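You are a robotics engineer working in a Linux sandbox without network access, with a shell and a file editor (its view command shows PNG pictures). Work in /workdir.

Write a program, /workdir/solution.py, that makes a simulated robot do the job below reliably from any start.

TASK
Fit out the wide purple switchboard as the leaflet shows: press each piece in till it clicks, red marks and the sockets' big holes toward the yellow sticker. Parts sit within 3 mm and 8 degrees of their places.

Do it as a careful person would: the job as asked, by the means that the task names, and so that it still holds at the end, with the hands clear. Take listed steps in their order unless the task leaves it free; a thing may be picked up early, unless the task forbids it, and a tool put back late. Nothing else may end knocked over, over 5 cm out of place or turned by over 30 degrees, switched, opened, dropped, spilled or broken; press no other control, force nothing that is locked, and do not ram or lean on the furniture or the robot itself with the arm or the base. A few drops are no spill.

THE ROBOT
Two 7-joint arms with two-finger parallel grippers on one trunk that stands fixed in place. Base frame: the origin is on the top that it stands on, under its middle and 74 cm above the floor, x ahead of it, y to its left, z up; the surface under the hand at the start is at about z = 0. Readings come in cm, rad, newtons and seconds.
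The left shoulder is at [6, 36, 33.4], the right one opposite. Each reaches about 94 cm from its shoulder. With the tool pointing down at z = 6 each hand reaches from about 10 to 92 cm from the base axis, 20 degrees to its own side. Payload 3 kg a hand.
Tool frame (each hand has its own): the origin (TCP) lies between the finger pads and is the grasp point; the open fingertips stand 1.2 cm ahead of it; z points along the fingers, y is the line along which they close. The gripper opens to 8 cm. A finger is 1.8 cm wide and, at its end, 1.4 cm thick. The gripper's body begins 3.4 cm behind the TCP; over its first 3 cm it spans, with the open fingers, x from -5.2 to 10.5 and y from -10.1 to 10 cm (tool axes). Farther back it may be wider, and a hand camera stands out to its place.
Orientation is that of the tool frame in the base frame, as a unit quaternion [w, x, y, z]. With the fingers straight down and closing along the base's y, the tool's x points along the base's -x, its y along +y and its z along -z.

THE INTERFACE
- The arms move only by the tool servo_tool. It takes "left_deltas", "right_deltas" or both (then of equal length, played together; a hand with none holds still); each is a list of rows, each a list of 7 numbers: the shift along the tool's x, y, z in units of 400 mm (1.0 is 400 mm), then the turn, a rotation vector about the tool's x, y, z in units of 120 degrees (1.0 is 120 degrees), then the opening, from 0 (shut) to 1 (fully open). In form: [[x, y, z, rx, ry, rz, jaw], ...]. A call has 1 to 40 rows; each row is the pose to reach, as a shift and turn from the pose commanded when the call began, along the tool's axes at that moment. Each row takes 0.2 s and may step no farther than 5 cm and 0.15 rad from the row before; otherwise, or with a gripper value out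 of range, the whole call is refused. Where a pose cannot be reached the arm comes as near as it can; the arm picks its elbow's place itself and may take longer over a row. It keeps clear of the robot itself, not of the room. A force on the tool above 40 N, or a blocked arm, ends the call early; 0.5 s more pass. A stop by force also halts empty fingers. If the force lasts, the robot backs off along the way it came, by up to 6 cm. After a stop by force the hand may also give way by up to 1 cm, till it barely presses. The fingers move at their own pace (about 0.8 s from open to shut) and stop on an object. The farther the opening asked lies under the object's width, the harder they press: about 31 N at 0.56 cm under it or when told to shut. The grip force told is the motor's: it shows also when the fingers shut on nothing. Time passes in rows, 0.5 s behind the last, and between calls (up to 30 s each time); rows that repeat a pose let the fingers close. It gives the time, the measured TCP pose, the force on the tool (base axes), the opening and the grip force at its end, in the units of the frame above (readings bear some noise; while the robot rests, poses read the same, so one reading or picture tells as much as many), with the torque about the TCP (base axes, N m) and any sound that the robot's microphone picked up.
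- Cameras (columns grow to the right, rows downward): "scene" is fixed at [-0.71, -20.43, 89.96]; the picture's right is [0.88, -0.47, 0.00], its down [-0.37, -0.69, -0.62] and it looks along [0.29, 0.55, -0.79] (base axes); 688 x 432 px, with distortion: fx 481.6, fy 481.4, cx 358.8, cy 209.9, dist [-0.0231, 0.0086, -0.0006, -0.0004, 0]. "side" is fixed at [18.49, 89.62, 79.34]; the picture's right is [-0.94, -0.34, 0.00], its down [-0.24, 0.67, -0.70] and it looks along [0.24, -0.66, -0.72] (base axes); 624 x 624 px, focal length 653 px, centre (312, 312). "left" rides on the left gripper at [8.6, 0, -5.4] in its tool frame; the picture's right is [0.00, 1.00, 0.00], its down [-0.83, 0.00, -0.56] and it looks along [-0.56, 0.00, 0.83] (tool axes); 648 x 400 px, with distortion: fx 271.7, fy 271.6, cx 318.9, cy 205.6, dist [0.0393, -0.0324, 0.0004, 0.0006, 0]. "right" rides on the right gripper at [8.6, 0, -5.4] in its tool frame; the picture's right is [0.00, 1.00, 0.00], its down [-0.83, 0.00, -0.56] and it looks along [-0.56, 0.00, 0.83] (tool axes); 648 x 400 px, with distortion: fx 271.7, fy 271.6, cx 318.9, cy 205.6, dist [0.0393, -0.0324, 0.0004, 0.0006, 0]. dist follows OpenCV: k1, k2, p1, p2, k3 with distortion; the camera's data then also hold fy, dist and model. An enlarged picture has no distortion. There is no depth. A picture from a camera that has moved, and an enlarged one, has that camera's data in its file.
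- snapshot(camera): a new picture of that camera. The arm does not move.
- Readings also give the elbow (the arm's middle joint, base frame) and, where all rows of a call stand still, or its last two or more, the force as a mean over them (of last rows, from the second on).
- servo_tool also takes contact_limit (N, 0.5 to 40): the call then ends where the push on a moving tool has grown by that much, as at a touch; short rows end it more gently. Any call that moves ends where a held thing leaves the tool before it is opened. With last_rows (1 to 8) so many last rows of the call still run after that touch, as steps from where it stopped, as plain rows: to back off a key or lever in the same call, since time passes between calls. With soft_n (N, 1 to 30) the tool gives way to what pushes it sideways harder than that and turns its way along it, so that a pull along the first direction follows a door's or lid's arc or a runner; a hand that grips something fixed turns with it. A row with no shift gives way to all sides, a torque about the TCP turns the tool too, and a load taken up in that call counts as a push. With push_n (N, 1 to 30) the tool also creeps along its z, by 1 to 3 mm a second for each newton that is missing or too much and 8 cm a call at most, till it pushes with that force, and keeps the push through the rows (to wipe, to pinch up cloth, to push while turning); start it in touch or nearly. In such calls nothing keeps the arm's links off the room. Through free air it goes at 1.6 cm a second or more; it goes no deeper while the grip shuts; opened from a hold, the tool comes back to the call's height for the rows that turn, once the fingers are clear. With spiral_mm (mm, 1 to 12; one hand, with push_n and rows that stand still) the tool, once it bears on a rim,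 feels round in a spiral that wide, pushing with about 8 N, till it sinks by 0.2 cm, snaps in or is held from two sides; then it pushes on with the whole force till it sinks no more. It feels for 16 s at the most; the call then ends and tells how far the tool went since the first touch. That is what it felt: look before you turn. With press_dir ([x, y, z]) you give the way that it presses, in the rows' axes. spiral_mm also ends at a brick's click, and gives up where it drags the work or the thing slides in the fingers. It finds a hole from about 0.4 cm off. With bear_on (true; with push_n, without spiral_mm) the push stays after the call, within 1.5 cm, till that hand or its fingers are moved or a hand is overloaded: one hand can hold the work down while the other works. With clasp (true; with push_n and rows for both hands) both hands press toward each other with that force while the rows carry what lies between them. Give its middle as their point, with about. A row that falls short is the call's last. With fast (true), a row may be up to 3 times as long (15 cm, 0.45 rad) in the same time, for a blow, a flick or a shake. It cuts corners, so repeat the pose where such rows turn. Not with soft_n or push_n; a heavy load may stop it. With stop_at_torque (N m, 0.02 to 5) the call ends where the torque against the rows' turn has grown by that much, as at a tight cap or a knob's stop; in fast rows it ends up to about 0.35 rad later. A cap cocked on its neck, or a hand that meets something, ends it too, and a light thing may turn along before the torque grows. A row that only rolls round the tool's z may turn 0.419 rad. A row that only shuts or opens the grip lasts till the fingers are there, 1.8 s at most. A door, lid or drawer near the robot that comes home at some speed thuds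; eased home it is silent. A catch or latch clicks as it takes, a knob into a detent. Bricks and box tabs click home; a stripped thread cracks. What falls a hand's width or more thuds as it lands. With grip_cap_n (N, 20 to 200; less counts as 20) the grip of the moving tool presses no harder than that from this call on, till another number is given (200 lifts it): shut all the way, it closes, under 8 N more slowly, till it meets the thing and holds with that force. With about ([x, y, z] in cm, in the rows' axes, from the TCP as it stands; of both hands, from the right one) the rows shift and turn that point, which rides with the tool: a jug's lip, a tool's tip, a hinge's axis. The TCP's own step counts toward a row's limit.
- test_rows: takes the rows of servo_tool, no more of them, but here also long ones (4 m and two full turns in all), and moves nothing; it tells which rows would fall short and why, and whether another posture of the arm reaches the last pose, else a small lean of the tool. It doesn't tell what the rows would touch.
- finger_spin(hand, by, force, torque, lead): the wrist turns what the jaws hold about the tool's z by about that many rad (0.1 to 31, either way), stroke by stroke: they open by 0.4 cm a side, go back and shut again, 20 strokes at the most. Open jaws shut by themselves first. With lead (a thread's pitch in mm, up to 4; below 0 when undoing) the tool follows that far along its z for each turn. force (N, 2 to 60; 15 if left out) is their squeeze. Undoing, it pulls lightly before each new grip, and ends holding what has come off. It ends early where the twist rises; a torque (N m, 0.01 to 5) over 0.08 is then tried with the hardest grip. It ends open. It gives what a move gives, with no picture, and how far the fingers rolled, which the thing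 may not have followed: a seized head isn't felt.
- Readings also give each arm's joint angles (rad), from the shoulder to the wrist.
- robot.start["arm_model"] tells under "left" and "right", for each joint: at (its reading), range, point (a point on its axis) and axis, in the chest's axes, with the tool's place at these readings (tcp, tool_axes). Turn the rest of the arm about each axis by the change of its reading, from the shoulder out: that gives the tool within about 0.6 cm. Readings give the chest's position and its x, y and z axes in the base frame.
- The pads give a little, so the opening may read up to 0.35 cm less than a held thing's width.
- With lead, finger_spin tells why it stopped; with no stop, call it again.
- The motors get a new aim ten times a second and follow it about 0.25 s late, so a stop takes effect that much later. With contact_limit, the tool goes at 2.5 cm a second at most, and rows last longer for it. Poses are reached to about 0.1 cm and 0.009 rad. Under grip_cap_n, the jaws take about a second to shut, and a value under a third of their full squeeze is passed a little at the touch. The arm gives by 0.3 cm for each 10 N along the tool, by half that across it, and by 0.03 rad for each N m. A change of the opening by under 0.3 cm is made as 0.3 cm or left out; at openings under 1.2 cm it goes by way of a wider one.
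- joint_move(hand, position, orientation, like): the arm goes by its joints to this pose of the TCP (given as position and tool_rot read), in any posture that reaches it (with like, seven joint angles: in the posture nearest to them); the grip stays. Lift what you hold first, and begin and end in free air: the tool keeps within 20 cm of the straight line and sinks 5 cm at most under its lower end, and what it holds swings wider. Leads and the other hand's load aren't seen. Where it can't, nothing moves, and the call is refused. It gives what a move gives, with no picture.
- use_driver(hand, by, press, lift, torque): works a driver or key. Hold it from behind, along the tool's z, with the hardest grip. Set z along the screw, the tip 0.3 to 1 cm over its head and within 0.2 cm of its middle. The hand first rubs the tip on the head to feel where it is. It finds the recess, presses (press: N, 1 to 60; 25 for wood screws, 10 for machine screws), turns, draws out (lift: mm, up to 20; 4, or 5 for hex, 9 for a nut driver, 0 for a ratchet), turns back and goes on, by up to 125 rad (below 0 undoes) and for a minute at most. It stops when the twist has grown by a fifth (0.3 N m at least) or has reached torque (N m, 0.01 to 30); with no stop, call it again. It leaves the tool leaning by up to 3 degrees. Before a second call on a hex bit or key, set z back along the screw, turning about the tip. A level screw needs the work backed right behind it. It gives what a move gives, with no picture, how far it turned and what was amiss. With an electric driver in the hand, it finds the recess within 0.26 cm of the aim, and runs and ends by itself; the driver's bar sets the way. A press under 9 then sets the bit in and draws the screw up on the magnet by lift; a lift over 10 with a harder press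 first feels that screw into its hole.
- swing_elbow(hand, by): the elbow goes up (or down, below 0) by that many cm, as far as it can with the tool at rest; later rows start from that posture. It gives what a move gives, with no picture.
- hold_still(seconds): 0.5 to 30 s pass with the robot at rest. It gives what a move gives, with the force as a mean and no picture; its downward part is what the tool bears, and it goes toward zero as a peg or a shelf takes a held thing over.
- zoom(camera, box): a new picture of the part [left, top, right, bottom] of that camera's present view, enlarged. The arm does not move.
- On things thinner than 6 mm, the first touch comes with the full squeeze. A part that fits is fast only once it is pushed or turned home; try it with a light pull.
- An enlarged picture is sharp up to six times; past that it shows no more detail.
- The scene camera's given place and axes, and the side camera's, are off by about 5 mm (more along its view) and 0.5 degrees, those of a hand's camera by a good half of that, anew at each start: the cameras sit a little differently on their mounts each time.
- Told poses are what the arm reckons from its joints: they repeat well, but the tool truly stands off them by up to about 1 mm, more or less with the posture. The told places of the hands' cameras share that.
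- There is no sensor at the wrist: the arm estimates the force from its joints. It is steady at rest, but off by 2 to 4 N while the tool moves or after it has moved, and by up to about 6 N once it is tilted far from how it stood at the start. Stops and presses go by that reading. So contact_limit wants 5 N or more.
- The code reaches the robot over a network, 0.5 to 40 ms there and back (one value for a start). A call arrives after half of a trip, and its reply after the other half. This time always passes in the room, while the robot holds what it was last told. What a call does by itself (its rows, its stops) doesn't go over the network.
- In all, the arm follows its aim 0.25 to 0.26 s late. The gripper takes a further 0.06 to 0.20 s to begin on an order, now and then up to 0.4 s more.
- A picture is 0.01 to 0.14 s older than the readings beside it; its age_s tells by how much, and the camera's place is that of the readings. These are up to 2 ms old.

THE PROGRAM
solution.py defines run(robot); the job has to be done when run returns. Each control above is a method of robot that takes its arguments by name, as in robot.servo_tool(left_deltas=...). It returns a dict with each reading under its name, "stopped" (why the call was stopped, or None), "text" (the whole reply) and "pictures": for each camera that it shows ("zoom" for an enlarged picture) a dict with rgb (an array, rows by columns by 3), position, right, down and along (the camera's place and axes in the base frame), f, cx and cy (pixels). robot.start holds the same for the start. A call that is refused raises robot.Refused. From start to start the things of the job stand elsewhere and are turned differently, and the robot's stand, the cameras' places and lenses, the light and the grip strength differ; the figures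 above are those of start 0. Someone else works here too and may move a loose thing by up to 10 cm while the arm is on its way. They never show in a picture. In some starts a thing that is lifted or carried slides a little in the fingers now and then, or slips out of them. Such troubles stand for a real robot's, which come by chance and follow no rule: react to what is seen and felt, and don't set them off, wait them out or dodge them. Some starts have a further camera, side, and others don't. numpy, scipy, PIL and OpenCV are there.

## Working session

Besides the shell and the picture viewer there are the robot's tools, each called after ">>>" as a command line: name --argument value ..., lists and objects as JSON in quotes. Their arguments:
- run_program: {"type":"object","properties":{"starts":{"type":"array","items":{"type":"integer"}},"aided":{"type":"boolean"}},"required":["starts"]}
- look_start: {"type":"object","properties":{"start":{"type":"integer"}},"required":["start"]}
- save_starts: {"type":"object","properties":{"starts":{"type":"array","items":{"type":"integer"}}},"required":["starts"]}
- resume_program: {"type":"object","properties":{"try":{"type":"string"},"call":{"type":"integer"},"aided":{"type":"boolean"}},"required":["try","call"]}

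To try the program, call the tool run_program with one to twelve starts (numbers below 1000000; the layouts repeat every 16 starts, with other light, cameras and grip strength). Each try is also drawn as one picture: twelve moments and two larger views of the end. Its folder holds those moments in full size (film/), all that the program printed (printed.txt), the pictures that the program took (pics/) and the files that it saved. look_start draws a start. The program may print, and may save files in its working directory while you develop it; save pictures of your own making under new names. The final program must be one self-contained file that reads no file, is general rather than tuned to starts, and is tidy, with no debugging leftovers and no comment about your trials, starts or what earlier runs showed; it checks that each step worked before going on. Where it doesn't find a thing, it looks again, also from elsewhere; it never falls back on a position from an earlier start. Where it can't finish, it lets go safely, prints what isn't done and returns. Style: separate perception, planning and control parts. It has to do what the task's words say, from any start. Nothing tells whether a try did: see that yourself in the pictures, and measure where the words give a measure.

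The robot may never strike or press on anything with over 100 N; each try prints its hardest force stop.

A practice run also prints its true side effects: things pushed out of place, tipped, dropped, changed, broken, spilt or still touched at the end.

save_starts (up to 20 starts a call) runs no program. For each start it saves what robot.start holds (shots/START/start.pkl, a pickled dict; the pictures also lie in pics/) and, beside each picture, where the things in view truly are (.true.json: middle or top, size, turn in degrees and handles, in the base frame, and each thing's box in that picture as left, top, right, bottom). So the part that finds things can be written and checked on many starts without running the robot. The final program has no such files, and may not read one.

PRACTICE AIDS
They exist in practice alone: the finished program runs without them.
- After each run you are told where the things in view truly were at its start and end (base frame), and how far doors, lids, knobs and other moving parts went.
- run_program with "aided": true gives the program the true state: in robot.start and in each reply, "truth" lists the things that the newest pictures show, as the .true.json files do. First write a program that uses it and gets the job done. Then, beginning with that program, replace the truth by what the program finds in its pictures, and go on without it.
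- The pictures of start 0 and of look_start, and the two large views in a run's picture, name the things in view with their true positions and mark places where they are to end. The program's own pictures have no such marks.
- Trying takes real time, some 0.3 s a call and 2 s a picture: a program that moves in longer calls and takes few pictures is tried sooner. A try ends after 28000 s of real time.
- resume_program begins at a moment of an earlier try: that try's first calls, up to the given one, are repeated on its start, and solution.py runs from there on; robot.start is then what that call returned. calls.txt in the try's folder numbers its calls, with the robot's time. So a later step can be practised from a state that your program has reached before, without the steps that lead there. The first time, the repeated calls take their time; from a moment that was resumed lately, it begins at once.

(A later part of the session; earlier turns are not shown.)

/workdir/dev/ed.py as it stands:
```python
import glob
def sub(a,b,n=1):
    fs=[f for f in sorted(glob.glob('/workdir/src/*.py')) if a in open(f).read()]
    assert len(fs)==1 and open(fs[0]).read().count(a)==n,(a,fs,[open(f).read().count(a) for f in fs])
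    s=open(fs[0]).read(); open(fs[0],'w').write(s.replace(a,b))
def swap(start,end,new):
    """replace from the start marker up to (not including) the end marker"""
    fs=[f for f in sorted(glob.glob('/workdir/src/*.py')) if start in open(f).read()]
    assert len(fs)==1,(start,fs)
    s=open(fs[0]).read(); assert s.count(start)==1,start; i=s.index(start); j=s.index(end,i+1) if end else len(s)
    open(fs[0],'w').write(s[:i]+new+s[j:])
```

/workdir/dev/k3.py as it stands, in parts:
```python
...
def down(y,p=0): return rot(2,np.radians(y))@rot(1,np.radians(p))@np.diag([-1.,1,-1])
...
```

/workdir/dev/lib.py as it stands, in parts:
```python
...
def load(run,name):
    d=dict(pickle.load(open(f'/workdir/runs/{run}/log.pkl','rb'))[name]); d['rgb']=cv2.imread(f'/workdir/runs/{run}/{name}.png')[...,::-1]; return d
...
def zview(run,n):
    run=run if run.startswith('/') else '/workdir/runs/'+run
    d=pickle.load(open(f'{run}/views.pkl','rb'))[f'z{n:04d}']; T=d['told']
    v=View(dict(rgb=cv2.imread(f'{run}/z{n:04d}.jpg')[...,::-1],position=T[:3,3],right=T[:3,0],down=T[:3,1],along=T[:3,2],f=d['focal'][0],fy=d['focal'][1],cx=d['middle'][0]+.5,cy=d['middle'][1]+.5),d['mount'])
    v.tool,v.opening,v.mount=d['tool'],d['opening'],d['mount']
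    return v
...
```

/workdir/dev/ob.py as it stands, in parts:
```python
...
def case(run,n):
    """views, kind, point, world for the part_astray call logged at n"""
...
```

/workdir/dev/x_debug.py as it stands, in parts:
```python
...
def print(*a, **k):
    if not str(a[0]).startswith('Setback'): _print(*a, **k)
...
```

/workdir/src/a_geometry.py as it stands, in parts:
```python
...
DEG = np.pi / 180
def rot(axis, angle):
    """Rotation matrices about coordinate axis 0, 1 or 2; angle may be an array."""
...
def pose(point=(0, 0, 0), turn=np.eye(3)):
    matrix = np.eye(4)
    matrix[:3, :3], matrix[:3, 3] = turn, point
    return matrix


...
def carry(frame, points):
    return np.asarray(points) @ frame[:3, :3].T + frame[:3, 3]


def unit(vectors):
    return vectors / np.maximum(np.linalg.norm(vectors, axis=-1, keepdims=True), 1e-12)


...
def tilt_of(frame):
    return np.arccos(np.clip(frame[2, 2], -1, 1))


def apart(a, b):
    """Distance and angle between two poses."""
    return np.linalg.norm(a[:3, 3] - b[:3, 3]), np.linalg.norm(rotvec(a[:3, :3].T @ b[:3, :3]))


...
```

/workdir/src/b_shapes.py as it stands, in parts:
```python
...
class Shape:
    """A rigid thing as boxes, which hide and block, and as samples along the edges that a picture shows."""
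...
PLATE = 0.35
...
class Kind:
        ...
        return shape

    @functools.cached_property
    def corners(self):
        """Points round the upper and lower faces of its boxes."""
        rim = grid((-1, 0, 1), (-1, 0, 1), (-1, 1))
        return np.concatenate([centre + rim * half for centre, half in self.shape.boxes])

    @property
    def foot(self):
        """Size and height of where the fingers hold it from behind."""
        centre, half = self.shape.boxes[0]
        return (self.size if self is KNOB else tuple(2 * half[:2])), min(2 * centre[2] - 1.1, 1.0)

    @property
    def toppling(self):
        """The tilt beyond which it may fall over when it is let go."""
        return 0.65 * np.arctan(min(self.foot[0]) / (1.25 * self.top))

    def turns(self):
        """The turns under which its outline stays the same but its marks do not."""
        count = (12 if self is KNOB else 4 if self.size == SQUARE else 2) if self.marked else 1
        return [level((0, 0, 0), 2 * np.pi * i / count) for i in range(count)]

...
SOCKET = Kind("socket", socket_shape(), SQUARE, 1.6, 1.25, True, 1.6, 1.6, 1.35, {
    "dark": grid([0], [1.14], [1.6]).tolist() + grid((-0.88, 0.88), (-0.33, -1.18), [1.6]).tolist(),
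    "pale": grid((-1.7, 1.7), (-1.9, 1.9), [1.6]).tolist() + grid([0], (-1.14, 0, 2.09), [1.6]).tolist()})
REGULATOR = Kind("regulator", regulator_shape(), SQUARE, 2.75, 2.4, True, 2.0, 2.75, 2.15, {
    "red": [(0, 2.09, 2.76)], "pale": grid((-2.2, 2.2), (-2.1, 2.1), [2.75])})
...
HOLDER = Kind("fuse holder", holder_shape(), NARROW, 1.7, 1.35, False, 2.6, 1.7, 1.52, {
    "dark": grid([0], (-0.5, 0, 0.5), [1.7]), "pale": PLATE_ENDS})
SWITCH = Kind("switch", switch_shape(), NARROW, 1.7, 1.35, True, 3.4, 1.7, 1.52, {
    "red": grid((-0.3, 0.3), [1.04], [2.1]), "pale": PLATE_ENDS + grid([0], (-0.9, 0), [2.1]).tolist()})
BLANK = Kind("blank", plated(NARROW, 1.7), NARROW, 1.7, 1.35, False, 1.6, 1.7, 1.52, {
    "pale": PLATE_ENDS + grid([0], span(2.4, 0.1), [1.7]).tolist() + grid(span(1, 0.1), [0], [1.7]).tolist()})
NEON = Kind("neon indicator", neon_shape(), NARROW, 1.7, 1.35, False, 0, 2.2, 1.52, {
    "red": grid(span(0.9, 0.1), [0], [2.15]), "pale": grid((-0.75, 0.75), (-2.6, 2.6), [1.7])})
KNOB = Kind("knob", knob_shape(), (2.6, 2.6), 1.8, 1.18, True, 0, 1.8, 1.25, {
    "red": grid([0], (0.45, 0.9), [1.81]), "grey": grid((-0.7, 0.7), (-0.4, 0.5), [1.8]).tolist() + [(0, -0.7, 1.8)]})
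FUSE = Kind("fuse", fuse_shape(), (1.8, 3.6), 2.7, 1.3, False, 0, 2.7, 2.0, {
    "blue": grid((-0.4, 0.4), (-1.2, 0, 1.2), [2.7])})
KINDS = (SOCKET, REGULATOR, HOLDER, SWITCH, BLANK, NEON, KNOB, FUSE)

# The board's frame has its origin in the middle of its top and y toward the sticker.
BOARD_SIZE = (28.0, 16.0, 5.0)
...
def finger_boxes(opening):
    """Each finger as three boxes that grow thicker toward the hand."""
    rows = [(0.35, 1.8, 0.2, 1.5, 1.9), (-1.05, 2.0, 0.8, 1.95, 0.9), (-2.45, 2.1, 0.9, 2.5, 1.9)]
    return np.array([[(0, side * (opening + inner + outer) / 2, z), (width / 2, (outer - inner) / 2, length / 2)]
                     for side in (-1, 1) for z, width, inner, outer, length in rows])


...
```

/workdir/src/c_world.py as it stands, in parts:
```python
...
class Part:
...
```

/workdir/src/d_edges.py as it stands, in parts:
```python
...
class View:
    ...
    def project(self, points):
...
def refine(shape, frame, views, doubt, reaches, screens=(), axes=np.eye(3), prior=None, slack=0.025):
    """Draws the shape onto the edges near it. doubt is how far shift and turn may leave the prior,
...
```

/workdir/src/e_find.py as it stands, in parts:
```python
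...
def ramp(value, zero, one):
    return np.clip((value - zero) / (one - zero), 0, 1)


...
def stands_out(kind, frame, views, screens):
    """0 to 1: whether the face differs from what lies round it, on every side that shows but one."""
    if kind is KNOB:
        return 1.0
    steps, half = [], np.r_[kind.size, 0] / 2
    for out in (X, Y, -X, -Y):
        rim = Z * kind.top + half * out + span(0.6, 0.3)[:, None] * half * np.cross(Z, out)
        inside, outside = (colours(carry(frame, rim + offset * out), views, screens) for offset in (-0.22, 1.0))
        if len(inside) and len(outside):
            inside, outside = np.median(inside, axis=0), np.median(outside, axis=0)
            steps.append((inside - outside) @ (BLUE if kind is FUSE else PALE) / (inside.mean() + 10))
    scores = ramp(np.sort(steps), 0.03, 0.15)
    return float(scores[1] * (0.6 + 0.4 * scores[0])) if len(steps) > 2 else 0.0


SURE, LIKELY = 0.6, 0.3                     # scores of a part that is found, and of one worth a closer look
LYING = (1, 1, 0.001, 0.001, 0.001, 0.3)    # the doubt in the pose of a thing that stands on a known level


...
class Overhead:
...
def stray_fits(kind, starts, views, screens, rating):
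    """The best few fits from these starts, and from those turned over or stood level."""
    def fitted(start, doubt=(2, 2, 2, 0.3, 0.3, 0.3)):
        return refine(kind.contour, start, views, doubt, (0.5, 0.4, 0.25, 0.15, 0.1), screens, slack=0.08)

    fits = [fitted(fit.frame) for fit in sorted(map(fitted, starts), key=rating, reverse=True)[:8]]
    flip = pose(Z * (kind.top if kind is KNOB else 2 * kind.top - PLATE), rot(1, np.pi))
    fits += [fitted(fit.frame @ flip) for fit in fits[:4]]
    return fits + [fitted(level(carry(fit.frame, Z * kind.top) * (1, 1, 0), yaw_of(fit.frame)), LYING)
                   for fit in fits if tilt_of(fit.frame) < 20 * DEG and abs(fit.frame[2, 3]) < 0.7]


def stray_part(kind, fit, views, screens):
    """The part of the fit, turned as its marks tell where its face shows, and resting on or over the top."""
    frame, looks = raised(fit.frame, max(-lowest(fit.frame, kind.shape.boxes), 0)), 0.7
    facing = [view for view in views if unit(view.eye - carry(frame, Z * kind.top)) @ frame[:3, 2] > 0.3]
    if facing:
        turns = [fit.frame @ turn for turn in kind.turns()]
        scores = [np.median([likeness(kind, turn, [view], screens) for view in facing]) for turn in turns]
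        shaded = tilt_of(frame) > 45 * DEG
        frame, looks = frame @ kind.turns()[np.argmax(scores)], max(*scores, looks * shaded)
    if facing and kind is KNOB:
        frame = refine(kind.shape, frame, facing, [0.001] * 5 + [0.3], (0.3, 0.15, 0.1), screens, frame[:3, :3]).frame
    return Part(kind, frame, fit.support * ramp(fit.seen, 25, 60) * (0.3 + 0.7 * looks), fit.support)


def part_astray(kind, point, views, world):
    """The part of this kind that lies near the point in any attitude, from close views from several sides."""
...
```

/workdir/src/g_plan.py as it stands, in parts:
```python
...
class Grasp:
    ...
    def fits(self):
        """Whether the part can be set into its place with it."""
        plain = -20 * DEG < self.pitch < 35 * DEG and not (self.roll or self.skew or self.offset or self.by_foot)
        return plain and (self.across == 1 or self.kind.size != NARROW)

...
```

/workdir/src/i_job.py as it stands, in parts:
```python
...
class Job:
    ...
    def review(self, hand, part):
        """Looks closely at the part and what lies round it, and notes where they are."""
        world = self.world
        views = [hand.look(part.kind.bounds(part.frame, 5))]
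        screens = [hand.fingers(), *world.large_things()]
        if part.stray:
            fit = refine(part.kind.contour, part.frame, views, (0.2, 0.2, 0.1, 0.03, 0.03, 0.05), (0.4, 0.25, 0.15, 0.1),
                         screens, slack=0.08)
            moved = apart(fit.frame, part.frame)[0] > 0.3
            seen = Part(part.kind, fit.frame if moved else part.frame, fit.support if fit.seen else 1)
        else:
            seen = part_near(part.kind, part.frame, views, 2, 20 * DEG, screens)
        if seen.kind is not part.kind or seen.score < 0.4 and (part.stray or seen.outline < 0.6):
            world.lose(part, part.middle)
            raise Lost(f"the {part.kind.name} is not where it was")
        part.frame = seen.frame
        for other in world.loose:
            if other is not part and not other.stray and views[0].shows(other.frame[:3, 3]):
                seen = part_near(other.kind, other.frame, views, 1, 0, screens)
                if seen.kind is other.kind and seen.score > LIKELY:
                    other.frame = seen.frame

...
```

View /tmp/m.png

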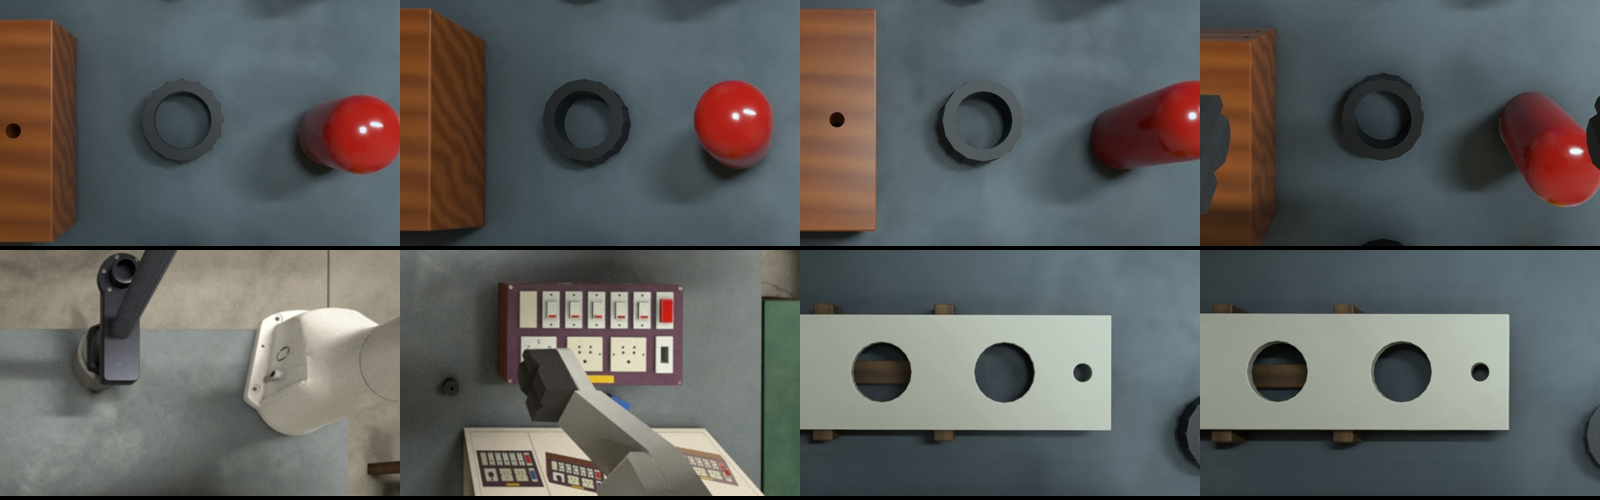

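```bash
cd /workdir; cp -r src /tmp/src_before_bore; cd dev; python3 - <<'E'
from ed import *
sub('''KINDS = (SOCKET, REGULATOR, HOLDER, SWITCH, BLANK, NEON, KNOB, FUSE)
''','''KINDS = (SOCKET, REGULATOR, HOLDER, SWITCH, BLANK, NEON, KNOB, FUSE)
KNOB_BORE = Shape().bore(np.zeros(3), 0.33)
''')
sub('''    def turns(self):
''','''    @property
    def turned_over(self):
        """The pose in which its outline is much the same, but upside down."""
        return pose(Z * (self.top if self is KNOB else 2 * self.top - PLATE), rot(1, np.pi))

    def turns(self):
''')
sub('''    flip = pose(Z * (kind.top if kind is KNOB else 2 * kind.top - PLATE), rot(1, np.pi))
    fits += [fitted(fit.frame @ flip) for fit in fits[:4]]
''','''    fits += [fitted(fit.frame @ kind.turned_over) for fit in fits[:4]]
''')
sub('''def stray_part(kind, fit, views, screens):
''','''def bore_shown(frame, views, screens):
    """0 to 1: how well the bore of a knob at the frame shows in its underside."""
    underside = frame @ pose(turn=rot(1, np.pi))
    facing = [view for view in views if unit(view.eye - frame[:3, 3]) @ underside[:3, 2] > 0.25]
    return refine(KNOB_BORE, underside, facing, [0.1] * 3 + [0.01] * 3, (0.2, 0.1), screens, slack=0.05).support


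def stray_part(kind, fit, views, screens):
''')
sub('''    return Part(kind, frame, fit.support * ramp(fit.seen, 25, 60) * (0.3 + 0.7 * looks), fit.support)
''','''    if kind is KNOB:
        bore = bore_shown(fit.frame, views, screens) - bore_shown(fit.frame @ kind.turned_over, views, screens)
        looks = np.clip(looks + 0.6 * bore - 0.4 * (tilt_of(frame) > 135 * DEG), 0, 1)
    outline = fit.support * ramp(fit.seen / np.sqrt(len(views)), 12, 30)
    return Part(kind, frame, outline * (0.3 + 0.7 * looks), fit.support)


def stray_again(part, views, screens):
    """The stray part as further close views show it. They may tell that a knob's ends were mixed up."""
    kind, doubt = part.kind, (0.2, 0.2, 0.1, 0.03, 0.03, 0.05)
    fit = refine(kind.contour, part.frame, views, doubt, (0.4, 0.25, 0.15, 0.1), screens, slack=0.08)
    frame = fit.frame if apart(fit.frame, part.frame)[0] > 0.3 else part.frame
    if kind is KNOB and bore_shown(fit.frame @ kind.turned_over, views, screens) > 0.6:
        frame = frame @ kind.turned_over
    return Part(kind, frame, fit.support if fit.seen else 1)
''')
sub('''            fit = refine(part.kind.contour, part.frame, views, (0.2, 0.2, 0.1, 0.03, 0.03, 0.05), (0.4, 0.25, 0.15, 0.1),
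                         screens, slack=0.08)
            moved = apart(fit.frame, part.frame)[0] > 0.3
            seen = Part(part.kind, fit.frame if moved else part.frame, fit.support if fit.seen else 1)
''','''            seen = stray_again(part, views, screens)
''')
E
cat > kb.py <<'E'
from ob import *
cases=[]
for f in sorted(glob.glob('/workdir/runs/0[23]*/debug.txt')):
    run=f.split('/')[-2]
    for line in open(f):
        if 'part_astray knob' in line: cases.append((run,int(line[1:5]),line[line.index('views'):].strip()))
half=int(sys.argv[1]); tiles=[]
for k,(run,n,old) in enumerate(cases):
    if k%2!=half: continue
    try: vs,kind,p,w=case(run,n)
    except Exception as e: print(run,n,'skip',e); continue
    part=part_astray(KNOB,p,vs,w)
    print(k,run,n,'OLD',old[:70],'| NEW',part.frame[:3,3].round(1),f't{tilt_of(part.frame)/DEG:.0f} score {part.score:.2f} sup {part.outline:.2f} bore {bore_shown(part.frame,vs,()):.2f} {bore_shown(part.frame@KNOB.turned_over,vs,()):.2f}',flush=True)
    v=vs[-1]; u=v.project(part.middle).astype(int); im=np.clip(v.rgb[...,::-1]*1.5,0,255).astype(np.uint8).copy()
    t=v.project(carry(part.frame,Z*2.6)).astype(int); cv2.circle(im,tuple(map(int,t)),3,(0,255,0),-1)
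    im=cv2.copyMakeBorder(im,400,400,400,400,cv2.BORDER_CONSTANT); u=np.clip(u,-300,700)+400
    tile=im[u[1]-80:u[1]+80,u[0]-80:u[0]+80].copy(); cv2.putText(tile,f'{k} {part.score:.2f} t{tilt_of(part.frame)/DEG:.0f}',(2,14),0,.5,(0,255,255),1)
    cv2.imwrite(f'/tmp/kb{k:03d}.png',tile)
E
export OMP_NUM_THREADS=1; (python3 kb.py 0 > /tmp/kb0.txt 2>&1 &) ; python3 kb.py 1 > /tmp/kb1.txt 2>&1; sleep 20; cat /tmp/kb[01].txt | sort -n | sed 's/views //; s/OLD//; s/score/s/g; s/  */ /g' | cut -c1-150
python3 -c "
import cv2,glob,numpy as np
t=[cv2.imread(f) for f in sorted(glob.glob('/tmp/kb0??.png'))]
t+= [t[0]*0]*(-len(t)%11)
cv2.imwrite('/tmp/m.png',np.vstack([np.hstack(t[i:i+11]) for i in range(0,len(t),11)]))"
```

```text
0 029_start11 594 4: [30.81 -2.26 8.13] y133.0 t81.6 s 0.27 sup 0.51 (1.5s) | NEW [31.5 -2.4 6.8] t171 s 0.18 sup 0.52 bore 0.00 0.00
1 029_start11 603 4: [40.15 -1.59 5.47] y-96.4 t8.4 s 0.97 sup 0.97 (1.8s) | NEW [40. -1.5 5.4] t2 s 0.90 sup 0.92 bore 0.00 0.09
2 029_start13 752 4: [ 27.86 -17.34 1.91] y-73.8 t179.8 s 0.62 sup 0.78 (2.1 | NEW [ 27.9 -17.3 1.9] t180 s 0.82 sup 0.88 bore 1.00 0.00
3 029_start13 775 4: [ 32.99 -12.57 1.47] y125.8 t89.5 s 0.96 sup 0.96 (1.7s | NEW [ 33. -12.6 1.4] t89 s 0.98 sup 0.98 bore 1.00 0.17
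4 029_start13 796 4: [ 33.54 -12.31 0. ] y-174.1 t0.0 s 0.98 sup 0.98 (1.8s | NEW [ 33.6 -12.3 0.1] t1 s 0.97 sup 0.99 bore 0.00 0.14
5 029_start13 832 4: [29.76 0.39 4.88] y93.1 t95.7 s 0.65 sup 0.82 (1.8s) | NEW [29.8 0.4 7.3] t179 s 0.84 sup 0.93 bore 0.94 0.00
6 029_start13 875 4: [30.59 0.84 7.11] y-52.4 t122.1 s 0.49 sup 0.62 (1.6s) | NEW [29.8 0.4 7.3] t179 s 0.86 sup 0.95 bore 0.94 0.00
7 029_start13 885 4: [29.51 7.44 4.38] y91.3 t94.8 s 0.38 sup 0.87 (1.4s) | NEW [33. 4. 6.1] t104 s 0.08 sup 0.37 bore 0.05 0.00
8 029_start13 894 4: [26.9 3.53 5.93] y-155.6 t83.9 s 0.16 sup 0.49 (1.5s) | NEW [24.9 3.1 7.2] t107 s 0.50 sup 0.57 bore 0.20 0.00
9 029_start13 903 4: [38.5 -1. 2.07] y89.4 t85.9 s 0.60 sup 0.76 (1.5s) | NEW [36. 0.5 6.3] t161 s 0.00 sup 0.38 bore 0.08 0.00
10 029_start13 923 4: [29.87 0.45 7.23] y110.4 t171.7 s 0.48 sup 0.60 (1.6s) | NEW [29.8 0.4 7.3] t179 s 0.81 sup 0.91 bore 0.91 0.00
11 029_start13 932 4: [44.64 -0.2 1.36] y92.8 t73.6 s 0.14 sup 0.48 (1.7s) | NEW [47.1 -1.2 1.8] t107 s 0.45 sup 0.48 bore 0.39 0.00
12 029_start13 943 4: [30.6 1. 7.16] y-59.0 t127.3 s 0.55 sup 0.70 (1.7s) | NEW [29.8 0.6 7. ] t180 s 0.90 sup 0.97 bore 1.00 0.00
13 029_start13 952 4: [44.16 2.42 1.14] y88.7 t77.4 s 0.19 sup 0.65 (1.7s) | NEW [46.5 2.6 1.7] t107 s 0.58 sup 0.62 bore 0.35 0.00
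14 029_start13 964 2: [38.26 2.74 0.21] y90.3 t89.9 s 0.00 sup 0.90 (1.0s) | NEW [38.4 -2.1 1.2] t91 s 0.00 sup 0.70 bore 0.04 0.00
15 029_start13 969 2: [38.03 9.36 0.41] y92.3 t91.1 s 0.00 sup 0.89 (1.2s) | NEW [38.6 8. 3.2] t74 s 0.00 sup 0.00 bore 0.00 0.04
16 029_start13 986 4: [38.27 5.32 1.28] y91.5 t88.9 s 0.67 sup 0.85 (1.4s) | NEW [40.7 2.8 3.6] t85 s 0.15 sup 0.66 bore 0.00 0.21
17 029_start13 1008 4: [44.47 2.2 1.18] y95.5 t77.4 s 0.18 sup 0.61 (1.6s) | NEW [46.8 2.9 1.7] t107 s 0.54 sup 0.57 bore 0.37 0.00
18 029_start13 1020 4: [38.2 8.75 1.81] y89.8 t95.7 s 0.51 sup 0.65 (1.5s) | NEW [38.6 8.6 3.8] t90 s 0.00 sup 0.00 bore 0.00 0.01
19 029_start13 1029 4: [31.74 10.25 5.51] y-77.3 t76.4 s 0.37 sup 0.56 (1.6s) | NEW [30.2 9.1 6.5] t95 s 0.24 sup 0.40 bore 0.09 0.12
20 029_start13 1038 4: [45.41 -2.68 1.09] y94.5 t106.2 s 0.25 sup 0.41 (1.7s) | NEW [49.6 -4.2 1.4] t89 s 0.40 sup 0.52 bore 0.00 0.03
21 029_start13 1054 2: [38.17 6. 1.2 ] y91.4 t89.6 s 0.01 sup 0.90 (1.1s) | NEW [40.1 1.2 1.1] t89 s 0.00 sup 0.81 bore 0.00 0.06
22 029_start13 1059 2: [40.44 10.72 5.94] y90.5 t86.4 s 0.08 sup 0.53 (1.5s) | NEW [39. 9. 6.7] t103 s 0.49 sup 0.63 bore 0.13 0.00
23 029_start13 1074 4: [30.51 1.11 6.76] y-45.4 t117.7 s 0.54 sup 0.68 (1.8s) | NEW [29.8 0.6 7.1] t179 s 0.87 sup 0.94 bore 1.00 0.00
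24 029_start13 1079 2: [38.35 -1.01 2.9 ] y87.4 t82.6 s 0.21 sup 0.77 (1.0s) | NEW [38.6 -0.5 6.9] t135 s 0.30 sup 0.53 bore 0.18 0.00
25 029_start13 1095 3: [38.03 14.18 1.58] y91.6 t91.4 s 0.49 sup 0.78 (1.2s) | NEW [39.1 13. 6.5] t110 s 0.44 sup 0.52 bore 0.38 0.00
26 029_start13 1104 4: [38.76 2.12 6.09] y94.7 t91.9 s 0.46 sup 0.58 (1.4s) | NEW [35.5 -1.1 6.2] t98 s 0.04 sup 0.29 bore 0.02 0.00
27 029_start13 1119 4: [37.16 14.14 5.67] y85.1 t94.9 s 0.40 sup 0.51 (1.5s) | NEW [35.3 13.4 5.8] t92 s 0.07 sup 0.40 bore 0.00 0.00
28 029_start13 1128 4: [37.62 0.35 5.96] y92.3 t95.0 s 0.39 sup 0.49 (1.5s) | NEW [36.7 -0.1 6.1] t107 s 0.08 sup 0.39 bore 0.00 0.00
29 029_start13 1144 4: [44.36 9.82 1.59] y102.8 t84.4 s 0.12 sup 0.44 (1.6s) | NEW [45.7 13.5 1.6] t105 s 0.44 sup 0.50 bore 0.21 0.00
30 029_start13 1155 4: [35.44 13.56 5.96] y104.4 t71.4 s 0.35 sup 0.50 (1.4s) | NEW [36. 14.1 6.3] t118 s 0.06 sup 0.35 bore 0.00 0.00
31 029_start13 1171 4: [26.23 20.22 6.2 ] y27.4 t85.3 s 0.44 sup 0.66 (1.5s) | NEW [25.3 21.1 7.3] t109 s 0.65 sup 0.72 bore 0.26 0.00
32 029_start13 1182 4: [26.62 -6.18 5.92] y1.0 t65.3 s 0.20 sup 0.42 (1.6s) | NEW [25.8 -5.7 5.8] t83 s 0.08 sup 0.31 bore 0.00 0.02
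33 029_start13 1201 4: [30.61 0.8 7.08] y-56.5 t121.1 s 0.48 sup 0.61 (1.5s) | NEW [29.8 0.4 7.3] t180 s 0.89 sup 0.95 bore 1.00 0.00
34 029_start13 1210 4: [41.18 0.3 5.13] y117.8 t87.0 s 0.48 sup 0.62 (1.6s) | NEW [36.8 -0. 6.1] t106 s 0.06 sup 0.37 bore 0.00 0.00
35 029_start13 1219 4: [38.7 8.55 5.98] y-26.5 t77.2 s 0.42 sup 0.56 (1.4s) | NEW [39. 8.8 6.3] t92 s 0.35 sup 0.47 bore 0.00 0.02
36 029_start13 1229 4: [29.27 14.19 4.4 ] y92.8 t97.0 s 0.53 sup 0.85 (1.5s) | NEW [34.4 14.4 5.2] t58 s 0.00 sup 0.34 bore 0.00 0.03
37 029_start13 1241 2: [38.15 5.66 -1.31] y91.9 t90.2 s 0.00 sup 0.89 (1.1s) | NEW [40.1 1.5 1.1] t88 s 0.00 sup 0.85 bore 0.00 0.42
38 029_start13 1246 2: [41.27 -0.35 5.54] y87.8 t88.4 s 0.09 sup 0.58 (1.1s) | NEW [36.8 -3. 7. ] t99 s 0.40 sup 0.61 bore 0.00 0.00
39 029_start13 1261 4: [29.5 6.69 4.43] y92.5 t97.4 s 0.47 sup 0.80 (1.5s) | NEW [36.2 7.4 6.3] t123 s 0.02 sup 0.38 bore 0.04 0.00
40 029_start13 1270 4: [37.19 15.05 5.55] y90.2 t97.2 s 0.50 sup 0.64 (1.4s) | NEW [38.2 15.2 6.5] t164 s 0.34 sup 0.64 bore 0.15 0.00
41 029_start13 1287 3: [37.62 22.31 1.21] y140.2 t84.6 s 0.19 sup 0.82 (1.3s) | NEW [37.2 23. 3.3] t91 s 0.00 sup 1.00 bore 0.11 0.00
42 029_start13 1296 4: [29.15 16.57 4.5 ] y86.2 t100.4 s 0.55 sup 0.80 (1.5s) | NEW [33. 21.9 8.6] t105 s 0.47 sup 0.59 bore 0.01 0.00
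43 029_start13 1312 4: [45.32 0.5 1.58] y96.1 t88.4 s 0.08 sup 0.39 (1.6s) | NEW [47.3 2.3 1.8] t104 s 0.51 sup 0.54 bore 0.39 0.00
44 029_start13 1320 2: [38.03 13.17 1.7 ] y91.5 t91.7 s 0.20 sup 0.83 (1.2s) | NEW [38. 12.6 1.1] t91 s 0.00 sup 0.96 bore 0.19 0.00
45 029_start13 1331 2: [37.81 15.71 1.93] y90.9 t90.1 s 0.07 sup 0.78 (1.0s) | NEW [38.9 19.2 1.1] t89 s 0.00 sup 0.32 bore 0.01 0.00
46 029_start13 1341 4: [27.34 6.43 6.57] y141.8 t87.5 s 0.40 sup 0.56 (1.5s) | NEW [25.1 3.4 7.2] t117 s 0.57 sup 0.63 bore 0.29 0.00
47 029_start13 1355 4: [34.87 4.02 4.4 ] y-176.5 t99.0 s 0.11 sup 0.80 (1.6s) | NEW [35.1 3.1 6.1] t106 s 0.18 sup 0.49 bore 0.13 0.00
48 029_start13 1364 4: [45.07 0.71 1.45] y108.1 t87.8 s 0.14 sup 0.47 (1.6s) | NEW [48.4 2. 1.6] t107 s 0.50 sup 0.61 bore 0.08 0.00
49 029_start13 1384 4: [30.66 0.7 7.01] y-79.6 t116.9 s 0.47 sup 0.60 (1.6s) | NEW [29.8 0.4 7.3] t180 s 0.89 sup 0.96 bore 1.00 0.00
50 029_start13 1393 4: [26.9 -0.25 6.18] y145.0 t83.4 s 0.39 sup 0.58 (1.6s) | NEW [25.9 -0.7 6.8] t170 s 0.22 sup 0.57 bore 0.00 0.00
51 029_start13 1402 4: [35.46 10.73 5.74] y29.5 t70.5 s 0.36 sup 0.53 (1.8s) | NEW [35.8 14.1 6.3] t133 s 0.00 sup 0.39 bore 0.00 0.00
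52 029_start13 1411 4: [33.27 3.81 5.89] y-124.0 t70.7 s 0.31 sup 0.45 (1.7s) | NEW [31.6 7.1 5.9] t108 s 0.03 sup 0.38 bore 0.00 0.00
53 029_start13 1424 2: [38.17 5.11 -0.29] y91.9 t91.5 s 0.00 sup 0.93 (1.0s) | NEW [38. 9.3 1.1] t89 s 0.00 sup 0.85 bore 0.00 0.00
54 029_start13 1429 2: [38.33 0.16 0.45] y90.9 t90.0 s 0.00 sup 0.92 (1.0s) | NEW [38.2 -1.8 1.1] t83 s 0.00 sup 0.81 bore 0.00 0.00
55 029_start13 1445 4: [37.93 12.63 0.68] y92.4 t91.4 s 0.64 sup 0.81 (1.4s) | NEW [37.1 13. 1.4] t99 s 0.00 sup 0.00 bore 0.16 0.00
56 029_start13 1465 4: [29.16 16.58 4.48] y87.6 t99.5 s 0.57 sup 0.81 (1.4s) | NEW [33.4 22.3 7.9] t100 s 0.58 sup 0.70 bore 0.12 0.03
57 035_start10 507 4: [39.57 15.53 5.51] y-92.1 t0.3 s 0.96 sup 0.96 (3.3s) | NEW [39.6 15.5 5.5] t0 s 0.94 sup 0.96 bore 0.00 0.11
58 036_start23 780 4: [ 11.33 -14.17 1.83] y-175.6 t178.8 s 0.68 sup 0.86 (4. | NEW [ 11.3 -14.2 1.8] t179 s 0.78 sup 0.84 bore 1.00 0.00
59 036_start23 801 2: [45.66 -7.4 1.21] y-22.1 t89.3 s 0.79 sup 1.00 (1.8s) | NEW [45.7 -7.4 1.1] t89 s 0.79 sup 1.00 bore 0.00 0.00
60 036_start23 824 2: [44.99 -8.89 1.85] y26.2 t178.2 s 0.50 sup 0.81 (3.1s) | NEW [45. -8.9 1.8] t179 s 0.76 sup 0.82 bore 1.00 0.00
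61 036_start23 841 2: [45.01 -8.93 1.83] y63.2 t179.1 s 0.45 sup 0.78 (3.3s) | NEW [45. -8.9 1.8] t179 s 0.74 sup 0.79 bore 1.00 0.00
62 036_start23 850 4: [ 35.34 -32.46 2.06] y105.5 t164.4 s 0.38 sup 0.63 (4.3 | NEW [ 34.9 -32.4 2.2] t126 s 0.48 sup 0.54 bore 0.24 0.00
63 036_start23 859 3: [48. 77.26 1.24] y-89.8 t94.1 s 0.26 sup 0.52 (3.2s) | NEW [48. 77.3 1.3] t95 s 0.42 sup 0.57 bore 0.05 0.00
64 036_start23 868 3: [31.53 24.35 5.85] y-95.9 t49.9 s 0.44 sup 0.60 (2.8s) | NEW [30.1 24.4 7.2] t129 s 0.47 sup 0.58 bore 0.05 0.00
65 036_start23 886 4: [ 43.82 -32.54 2.1 ] y105.8 t161.8 s 0.32 sup 0.64 (4.6 | NEW [ 43.8 -32.6 2.1] t161 s 0.22 sup 0.62 bore 0.05 0.00
66 036_start23 896 4: [37.2 26.01 5.57] y11.7 t105.6 s 0.00 sup 0.28 (2.5s) | NEW [37.9 23.6 4.9] t107 s 0.00 sup 0.88 bore 0.04 0.00
67 036_start23 910 4: [53.53 69.55 1.29] y178.2 t95.7 s 0.53 sup 0.68 (9.4s) | NEW [53.5 69.6 1.3] t96 s 0.61 sup 0.67 bore 0.43 0.00
68 036_start23 921 4: [40.34 5.22 6.37] y-102.2 t109.1 s 0.12 sup 0.35 (3.0s) | NEW [40.1 3. 6.1] t120 s 0.02 sup 0.37 bore 0.00 0.00
69 036_start23 935 4: [42.11 -0.06 3.24] y-0.9 t89.5 s 0.00 sup 0.24 (2.2s) | NEW [42.1 -0.1 3.2] t87 s 0.00 sup 0.25 bore 0.00 0.05
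70 036_start23 944 4: [29.09 2.77 4.19] y56.2 t15.9 s 0.00 sup 0.40 (2.0s) | NEW [29.1 2.8 4.3] t18 s 0.00 sup 0.39 bore 0.00 0.00
71 036_start23 958 4: [36.74 3.57 6.29] y-1.2 t111.7 s 0.06 sup 0.34 (2.1s) | NEW [36.7 3.5 5.5] t73 s 0.02 sup 0.30 bore 0.00 0.00
72 036_start23 965 3: [40.37 17.1 6.19] y-93.9 t105.5 s 0.05 sup 0.39 (1.9s) | NEW [40. 17.1 6.3] t130 s 0.01 sup 0.35 bore 0.00 0.00
73 036_start23 981 4: [40.76 12.28 4.7 ] y151.0 t70.8 s 0.00 sup 0.17 (2.3s) | NEW [41.8 11.7 6. ] t94 s 0.32 sup 0.47 bore 0.00 0.00
74 036_start23 990 3: [ 26.88 -32.49 2.05] y95.6 t166.5 s 0.50 sup 0.76 (3.5s | NEW [ 26.5 -32.5 2.4] t160 s 0.41 sup 0.73 bore 0.12 0.00
75 036_start23 1002 2: [ 23.93 -43.23 2.14] y-2.2 t158.9 s 0.76 sup 0.96 (1.6s | NEW [ 23.9 -43.2 2.2] t159 s 0.51 sup 0.96 bore 0.06 0.00
```

View /tmp/m.png

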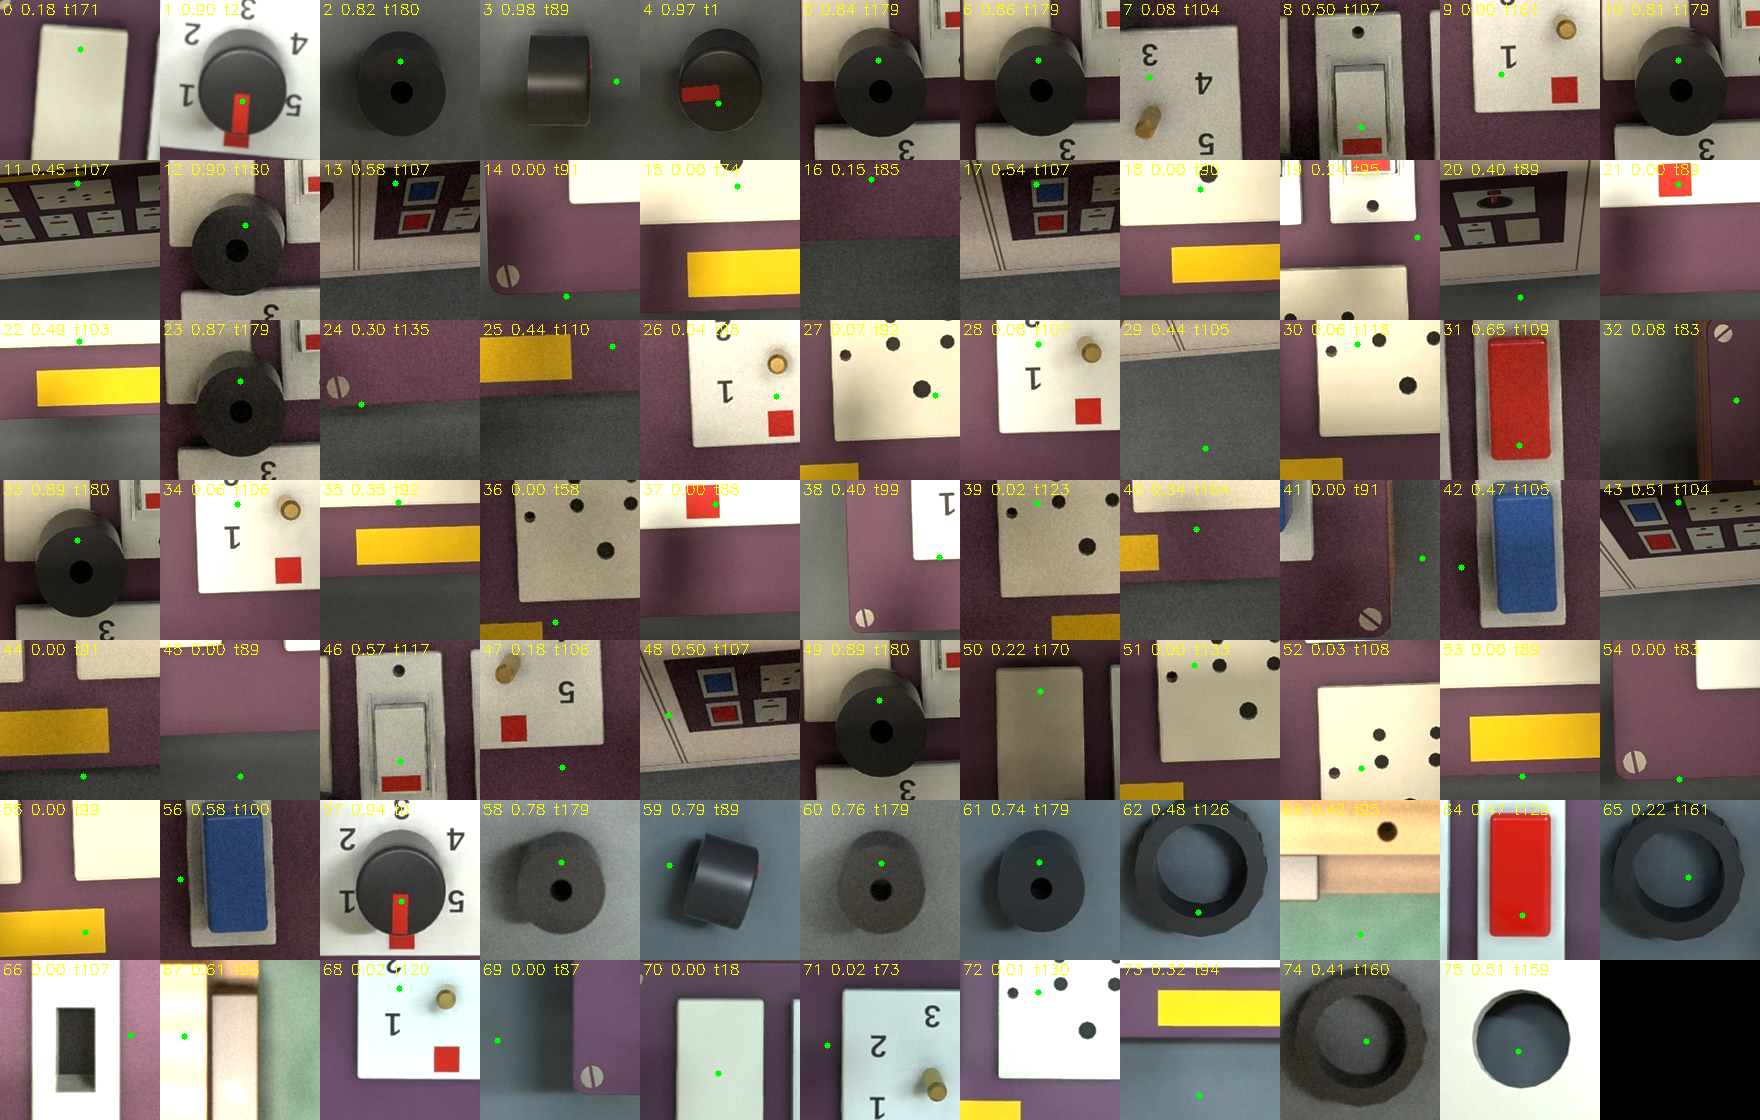

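```bash
cd /workdir/dev; python3 - <<'E'
from ed import *
sub('''    return refine(KNOB_BORE, underside, facing, [0.1] * 3 + [0.01] * 3, (0.2, 0.1), screens, slack=0.05).support
''','''    fit = refine(KNOB_BORE, underside, facing, [0.1] * 3 + [0.01] * 3, (0.2, 0.1), screens, slack=0.05)
    return float(ramp(fit.support, 0.45, 0.8))
''')
sub('''        bore = bore_shown(fit.frame, views, screens) - bore_shown(fit.frame @ kind.turned_over, views, screens)
        looks = np.clip(looks + 0.6 * bore - 0.4 * (tilt_of(frame) > 135 * DEG), 0, 1)
''','''        looks *= ramp(tilt_of(frame) / DEG, 105, 95) * (1 - bore_shown(fit.frame @ kind.turned_over, views, screens))
        looks = max(looks, bore_shown(fit.frame, views, screens))
''')
sub("bore_shown(fit.frame @ kind.turned_over, views, screens) > 0.6:","bore_shown(fit.frame @ kind.turned_over, views, screens) > 0.5:")
E
export OMP_NUM_THREADS=1; (python3 kb.py 0 > /tmp/kb0.txt 2>&1 &) ; python3 kb.py 1 > /tmp/kb1.txt 2>&1; sleep 20; cat /tmp/kb[01].txt | sort -n | sed 's/OLD.*NEW//' | awk '{for(i=1;i<=NF;i++) if($i=="score" && $(i+1)>0.42) print}'
python3 - <<'E'
from ob import *
for run,n,m in (('036_start23',801,804),('036_start23',780,783),('029_start13',775,None),('029_start13',752,None)):
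    vs,kind,p,w=case(run,n); part=part_astray(KNOB,p,vs,w)
    if m is None: m=min(int(k[1:]) for k in pickle.load(open(f'/workdir/runs/{run}/views.pkl','rb')) if int(k[1:])>n)
    v=zview(run,m); s=stray_again(part,[v],[(v.tool,finger_boxes(v.opening))])
    print(run,n,m,part.frame[:3,2],s.frame[:3,2],s.score)
E
```

```text
1 029_start11 603  [40.  -1.5  5.4] t2 score 0.92 sup 0.92 bore 0.00 0.00
2 029_start13 752  [ 27.9 -17.3   1.9] t180 score 0.88 sup 0.88 bore 1.00 0.00
3 029_start13 775  [ 33.  -12.6   1.4] t89 score 0.98 sup 0.98 bore 1.00 0.00
4 029_start13 796  [ 33.6 -12.3   0.1] t1 score 0.99 sup 0.99 bore 0.00 0.00
5 029_start13 832  [29.8  0.4  7.3] t179 score 0.93 sup 0.93 bore 1.00 0.00
6 029_start13 875  [29.8  0.4  7.3] t179 score 0.95 sup 0.95 bore 1.00 0.00
8 029_start13 894  [26.5  3.1  6.9] t78 score 0.47 sup 0.59 bore 0.00 0.00
10 029_start13 923  [29.8  0.4  7.3] t179 score 0.91 sup 0.91 bore 1.00 0.00
12 029_start13 943  [29.8  0.6  7. ] t180 score 0.97 sup 0.97 bore 1.00 0.00
13 029_start13 952  [48.5  2.8  1.6] t79 score 0.51 sup 0.64 bore 0.00 0.00
17 029_start13 1008  [48.5  3.1  1.1] t73 score 0.46 sup 0.59 bore 0.00 0.00
22 029_start13 1059  [37.3  9.   6.3] t78 score 0.45 sup 0.65 bore 0.00 0.00
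23 029_start13 1074  [29.8  0.6  7.1] t179 score 0.94 sup 0.94 bore 1.00 0.00
31 029_start13 1171  [26.9 21.1  6.6] t71 score 0.59 sup 0.74 bore 0.00 0.00
33 029_start13 1201  [29.8  0.4  7.3] t180 score 0.95 sup 0.95 bore 1.00 0.00
42 029_start13 1296  [33.4 20.2  7.8] t71 score 0.47 sup 0.60 bore 0.00 0.00
43 029_start13 1312  [49.   2.5  1.3] t75 score 0.43 sup 0.55 bore 0.00 0.00
46 029_start13 1341  [26.7  3.3  6.7] t70 score 0.45 sup 0.57 bore 0.00 0.00
48 029_start13 1364  [49.1  2.8  1.7] t80 score 0.47 sup 0.60 bore 0.00 0.00
49 029_start13 1384  [29.8  0.4  7.3] t180 score 0.96 sup 0.96 bore 1.00 0.00
56 029_start13 1465  [33.2 21.1  7.3] t46 score 0.50 sup 0.64 bore 0.00 0.00
57 035_start10 507  [39.6 15.5  5.5] t0 score 0.96 sup 0.96 bore 0.00 0.00
58 036_start23 780  [ 11.3 -14.2   1.8] t179 score 0.84 sup 0.84 bore 1.00 0.00
59 036_start23 801  [45.7 -7.4  1.1] t89 score 0.79 sup 1.00 bore 0.00 0.00
60 036_start23 824  [45.  -8.9  1.8] t179 score 0.82 sup 0.82 bore 1.00 0.00
61 036_start23 841  [45.  -8.9  1.8] t179 score 0.79 sup 0.79 bore 1.00 0.00
62 036_start23 850  [ 36.3 -32.5   1.1] t53 score 0.45 sup 0.57 bore 0.00 0.00
64 036_start23 868  [31.5 24.3  5.8] t46 score 0.47 sup 0.59 bore 0.00 0.00
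67 036_start23 910  [53.6 71.3  1.1] t83 score 0.53 sup 0.67 bore 0.00 0.00
036_start23 801 804 [-0.283 -0.959  0.013] [ 0.283  0.959 -0.013] 1.0
036_start23 780 783 [-0.006  0.011 -1.   ] [-0.006  0.011 -1.   ] 1.0
029_start13 775 777 [0.002 1.    0.012] [0.002 1.    0.012] 1.0
029_start13 752 754 [-0.     0.008 -1.   ] [-0.     0.008 -1.   ] 0.999891510605812
```

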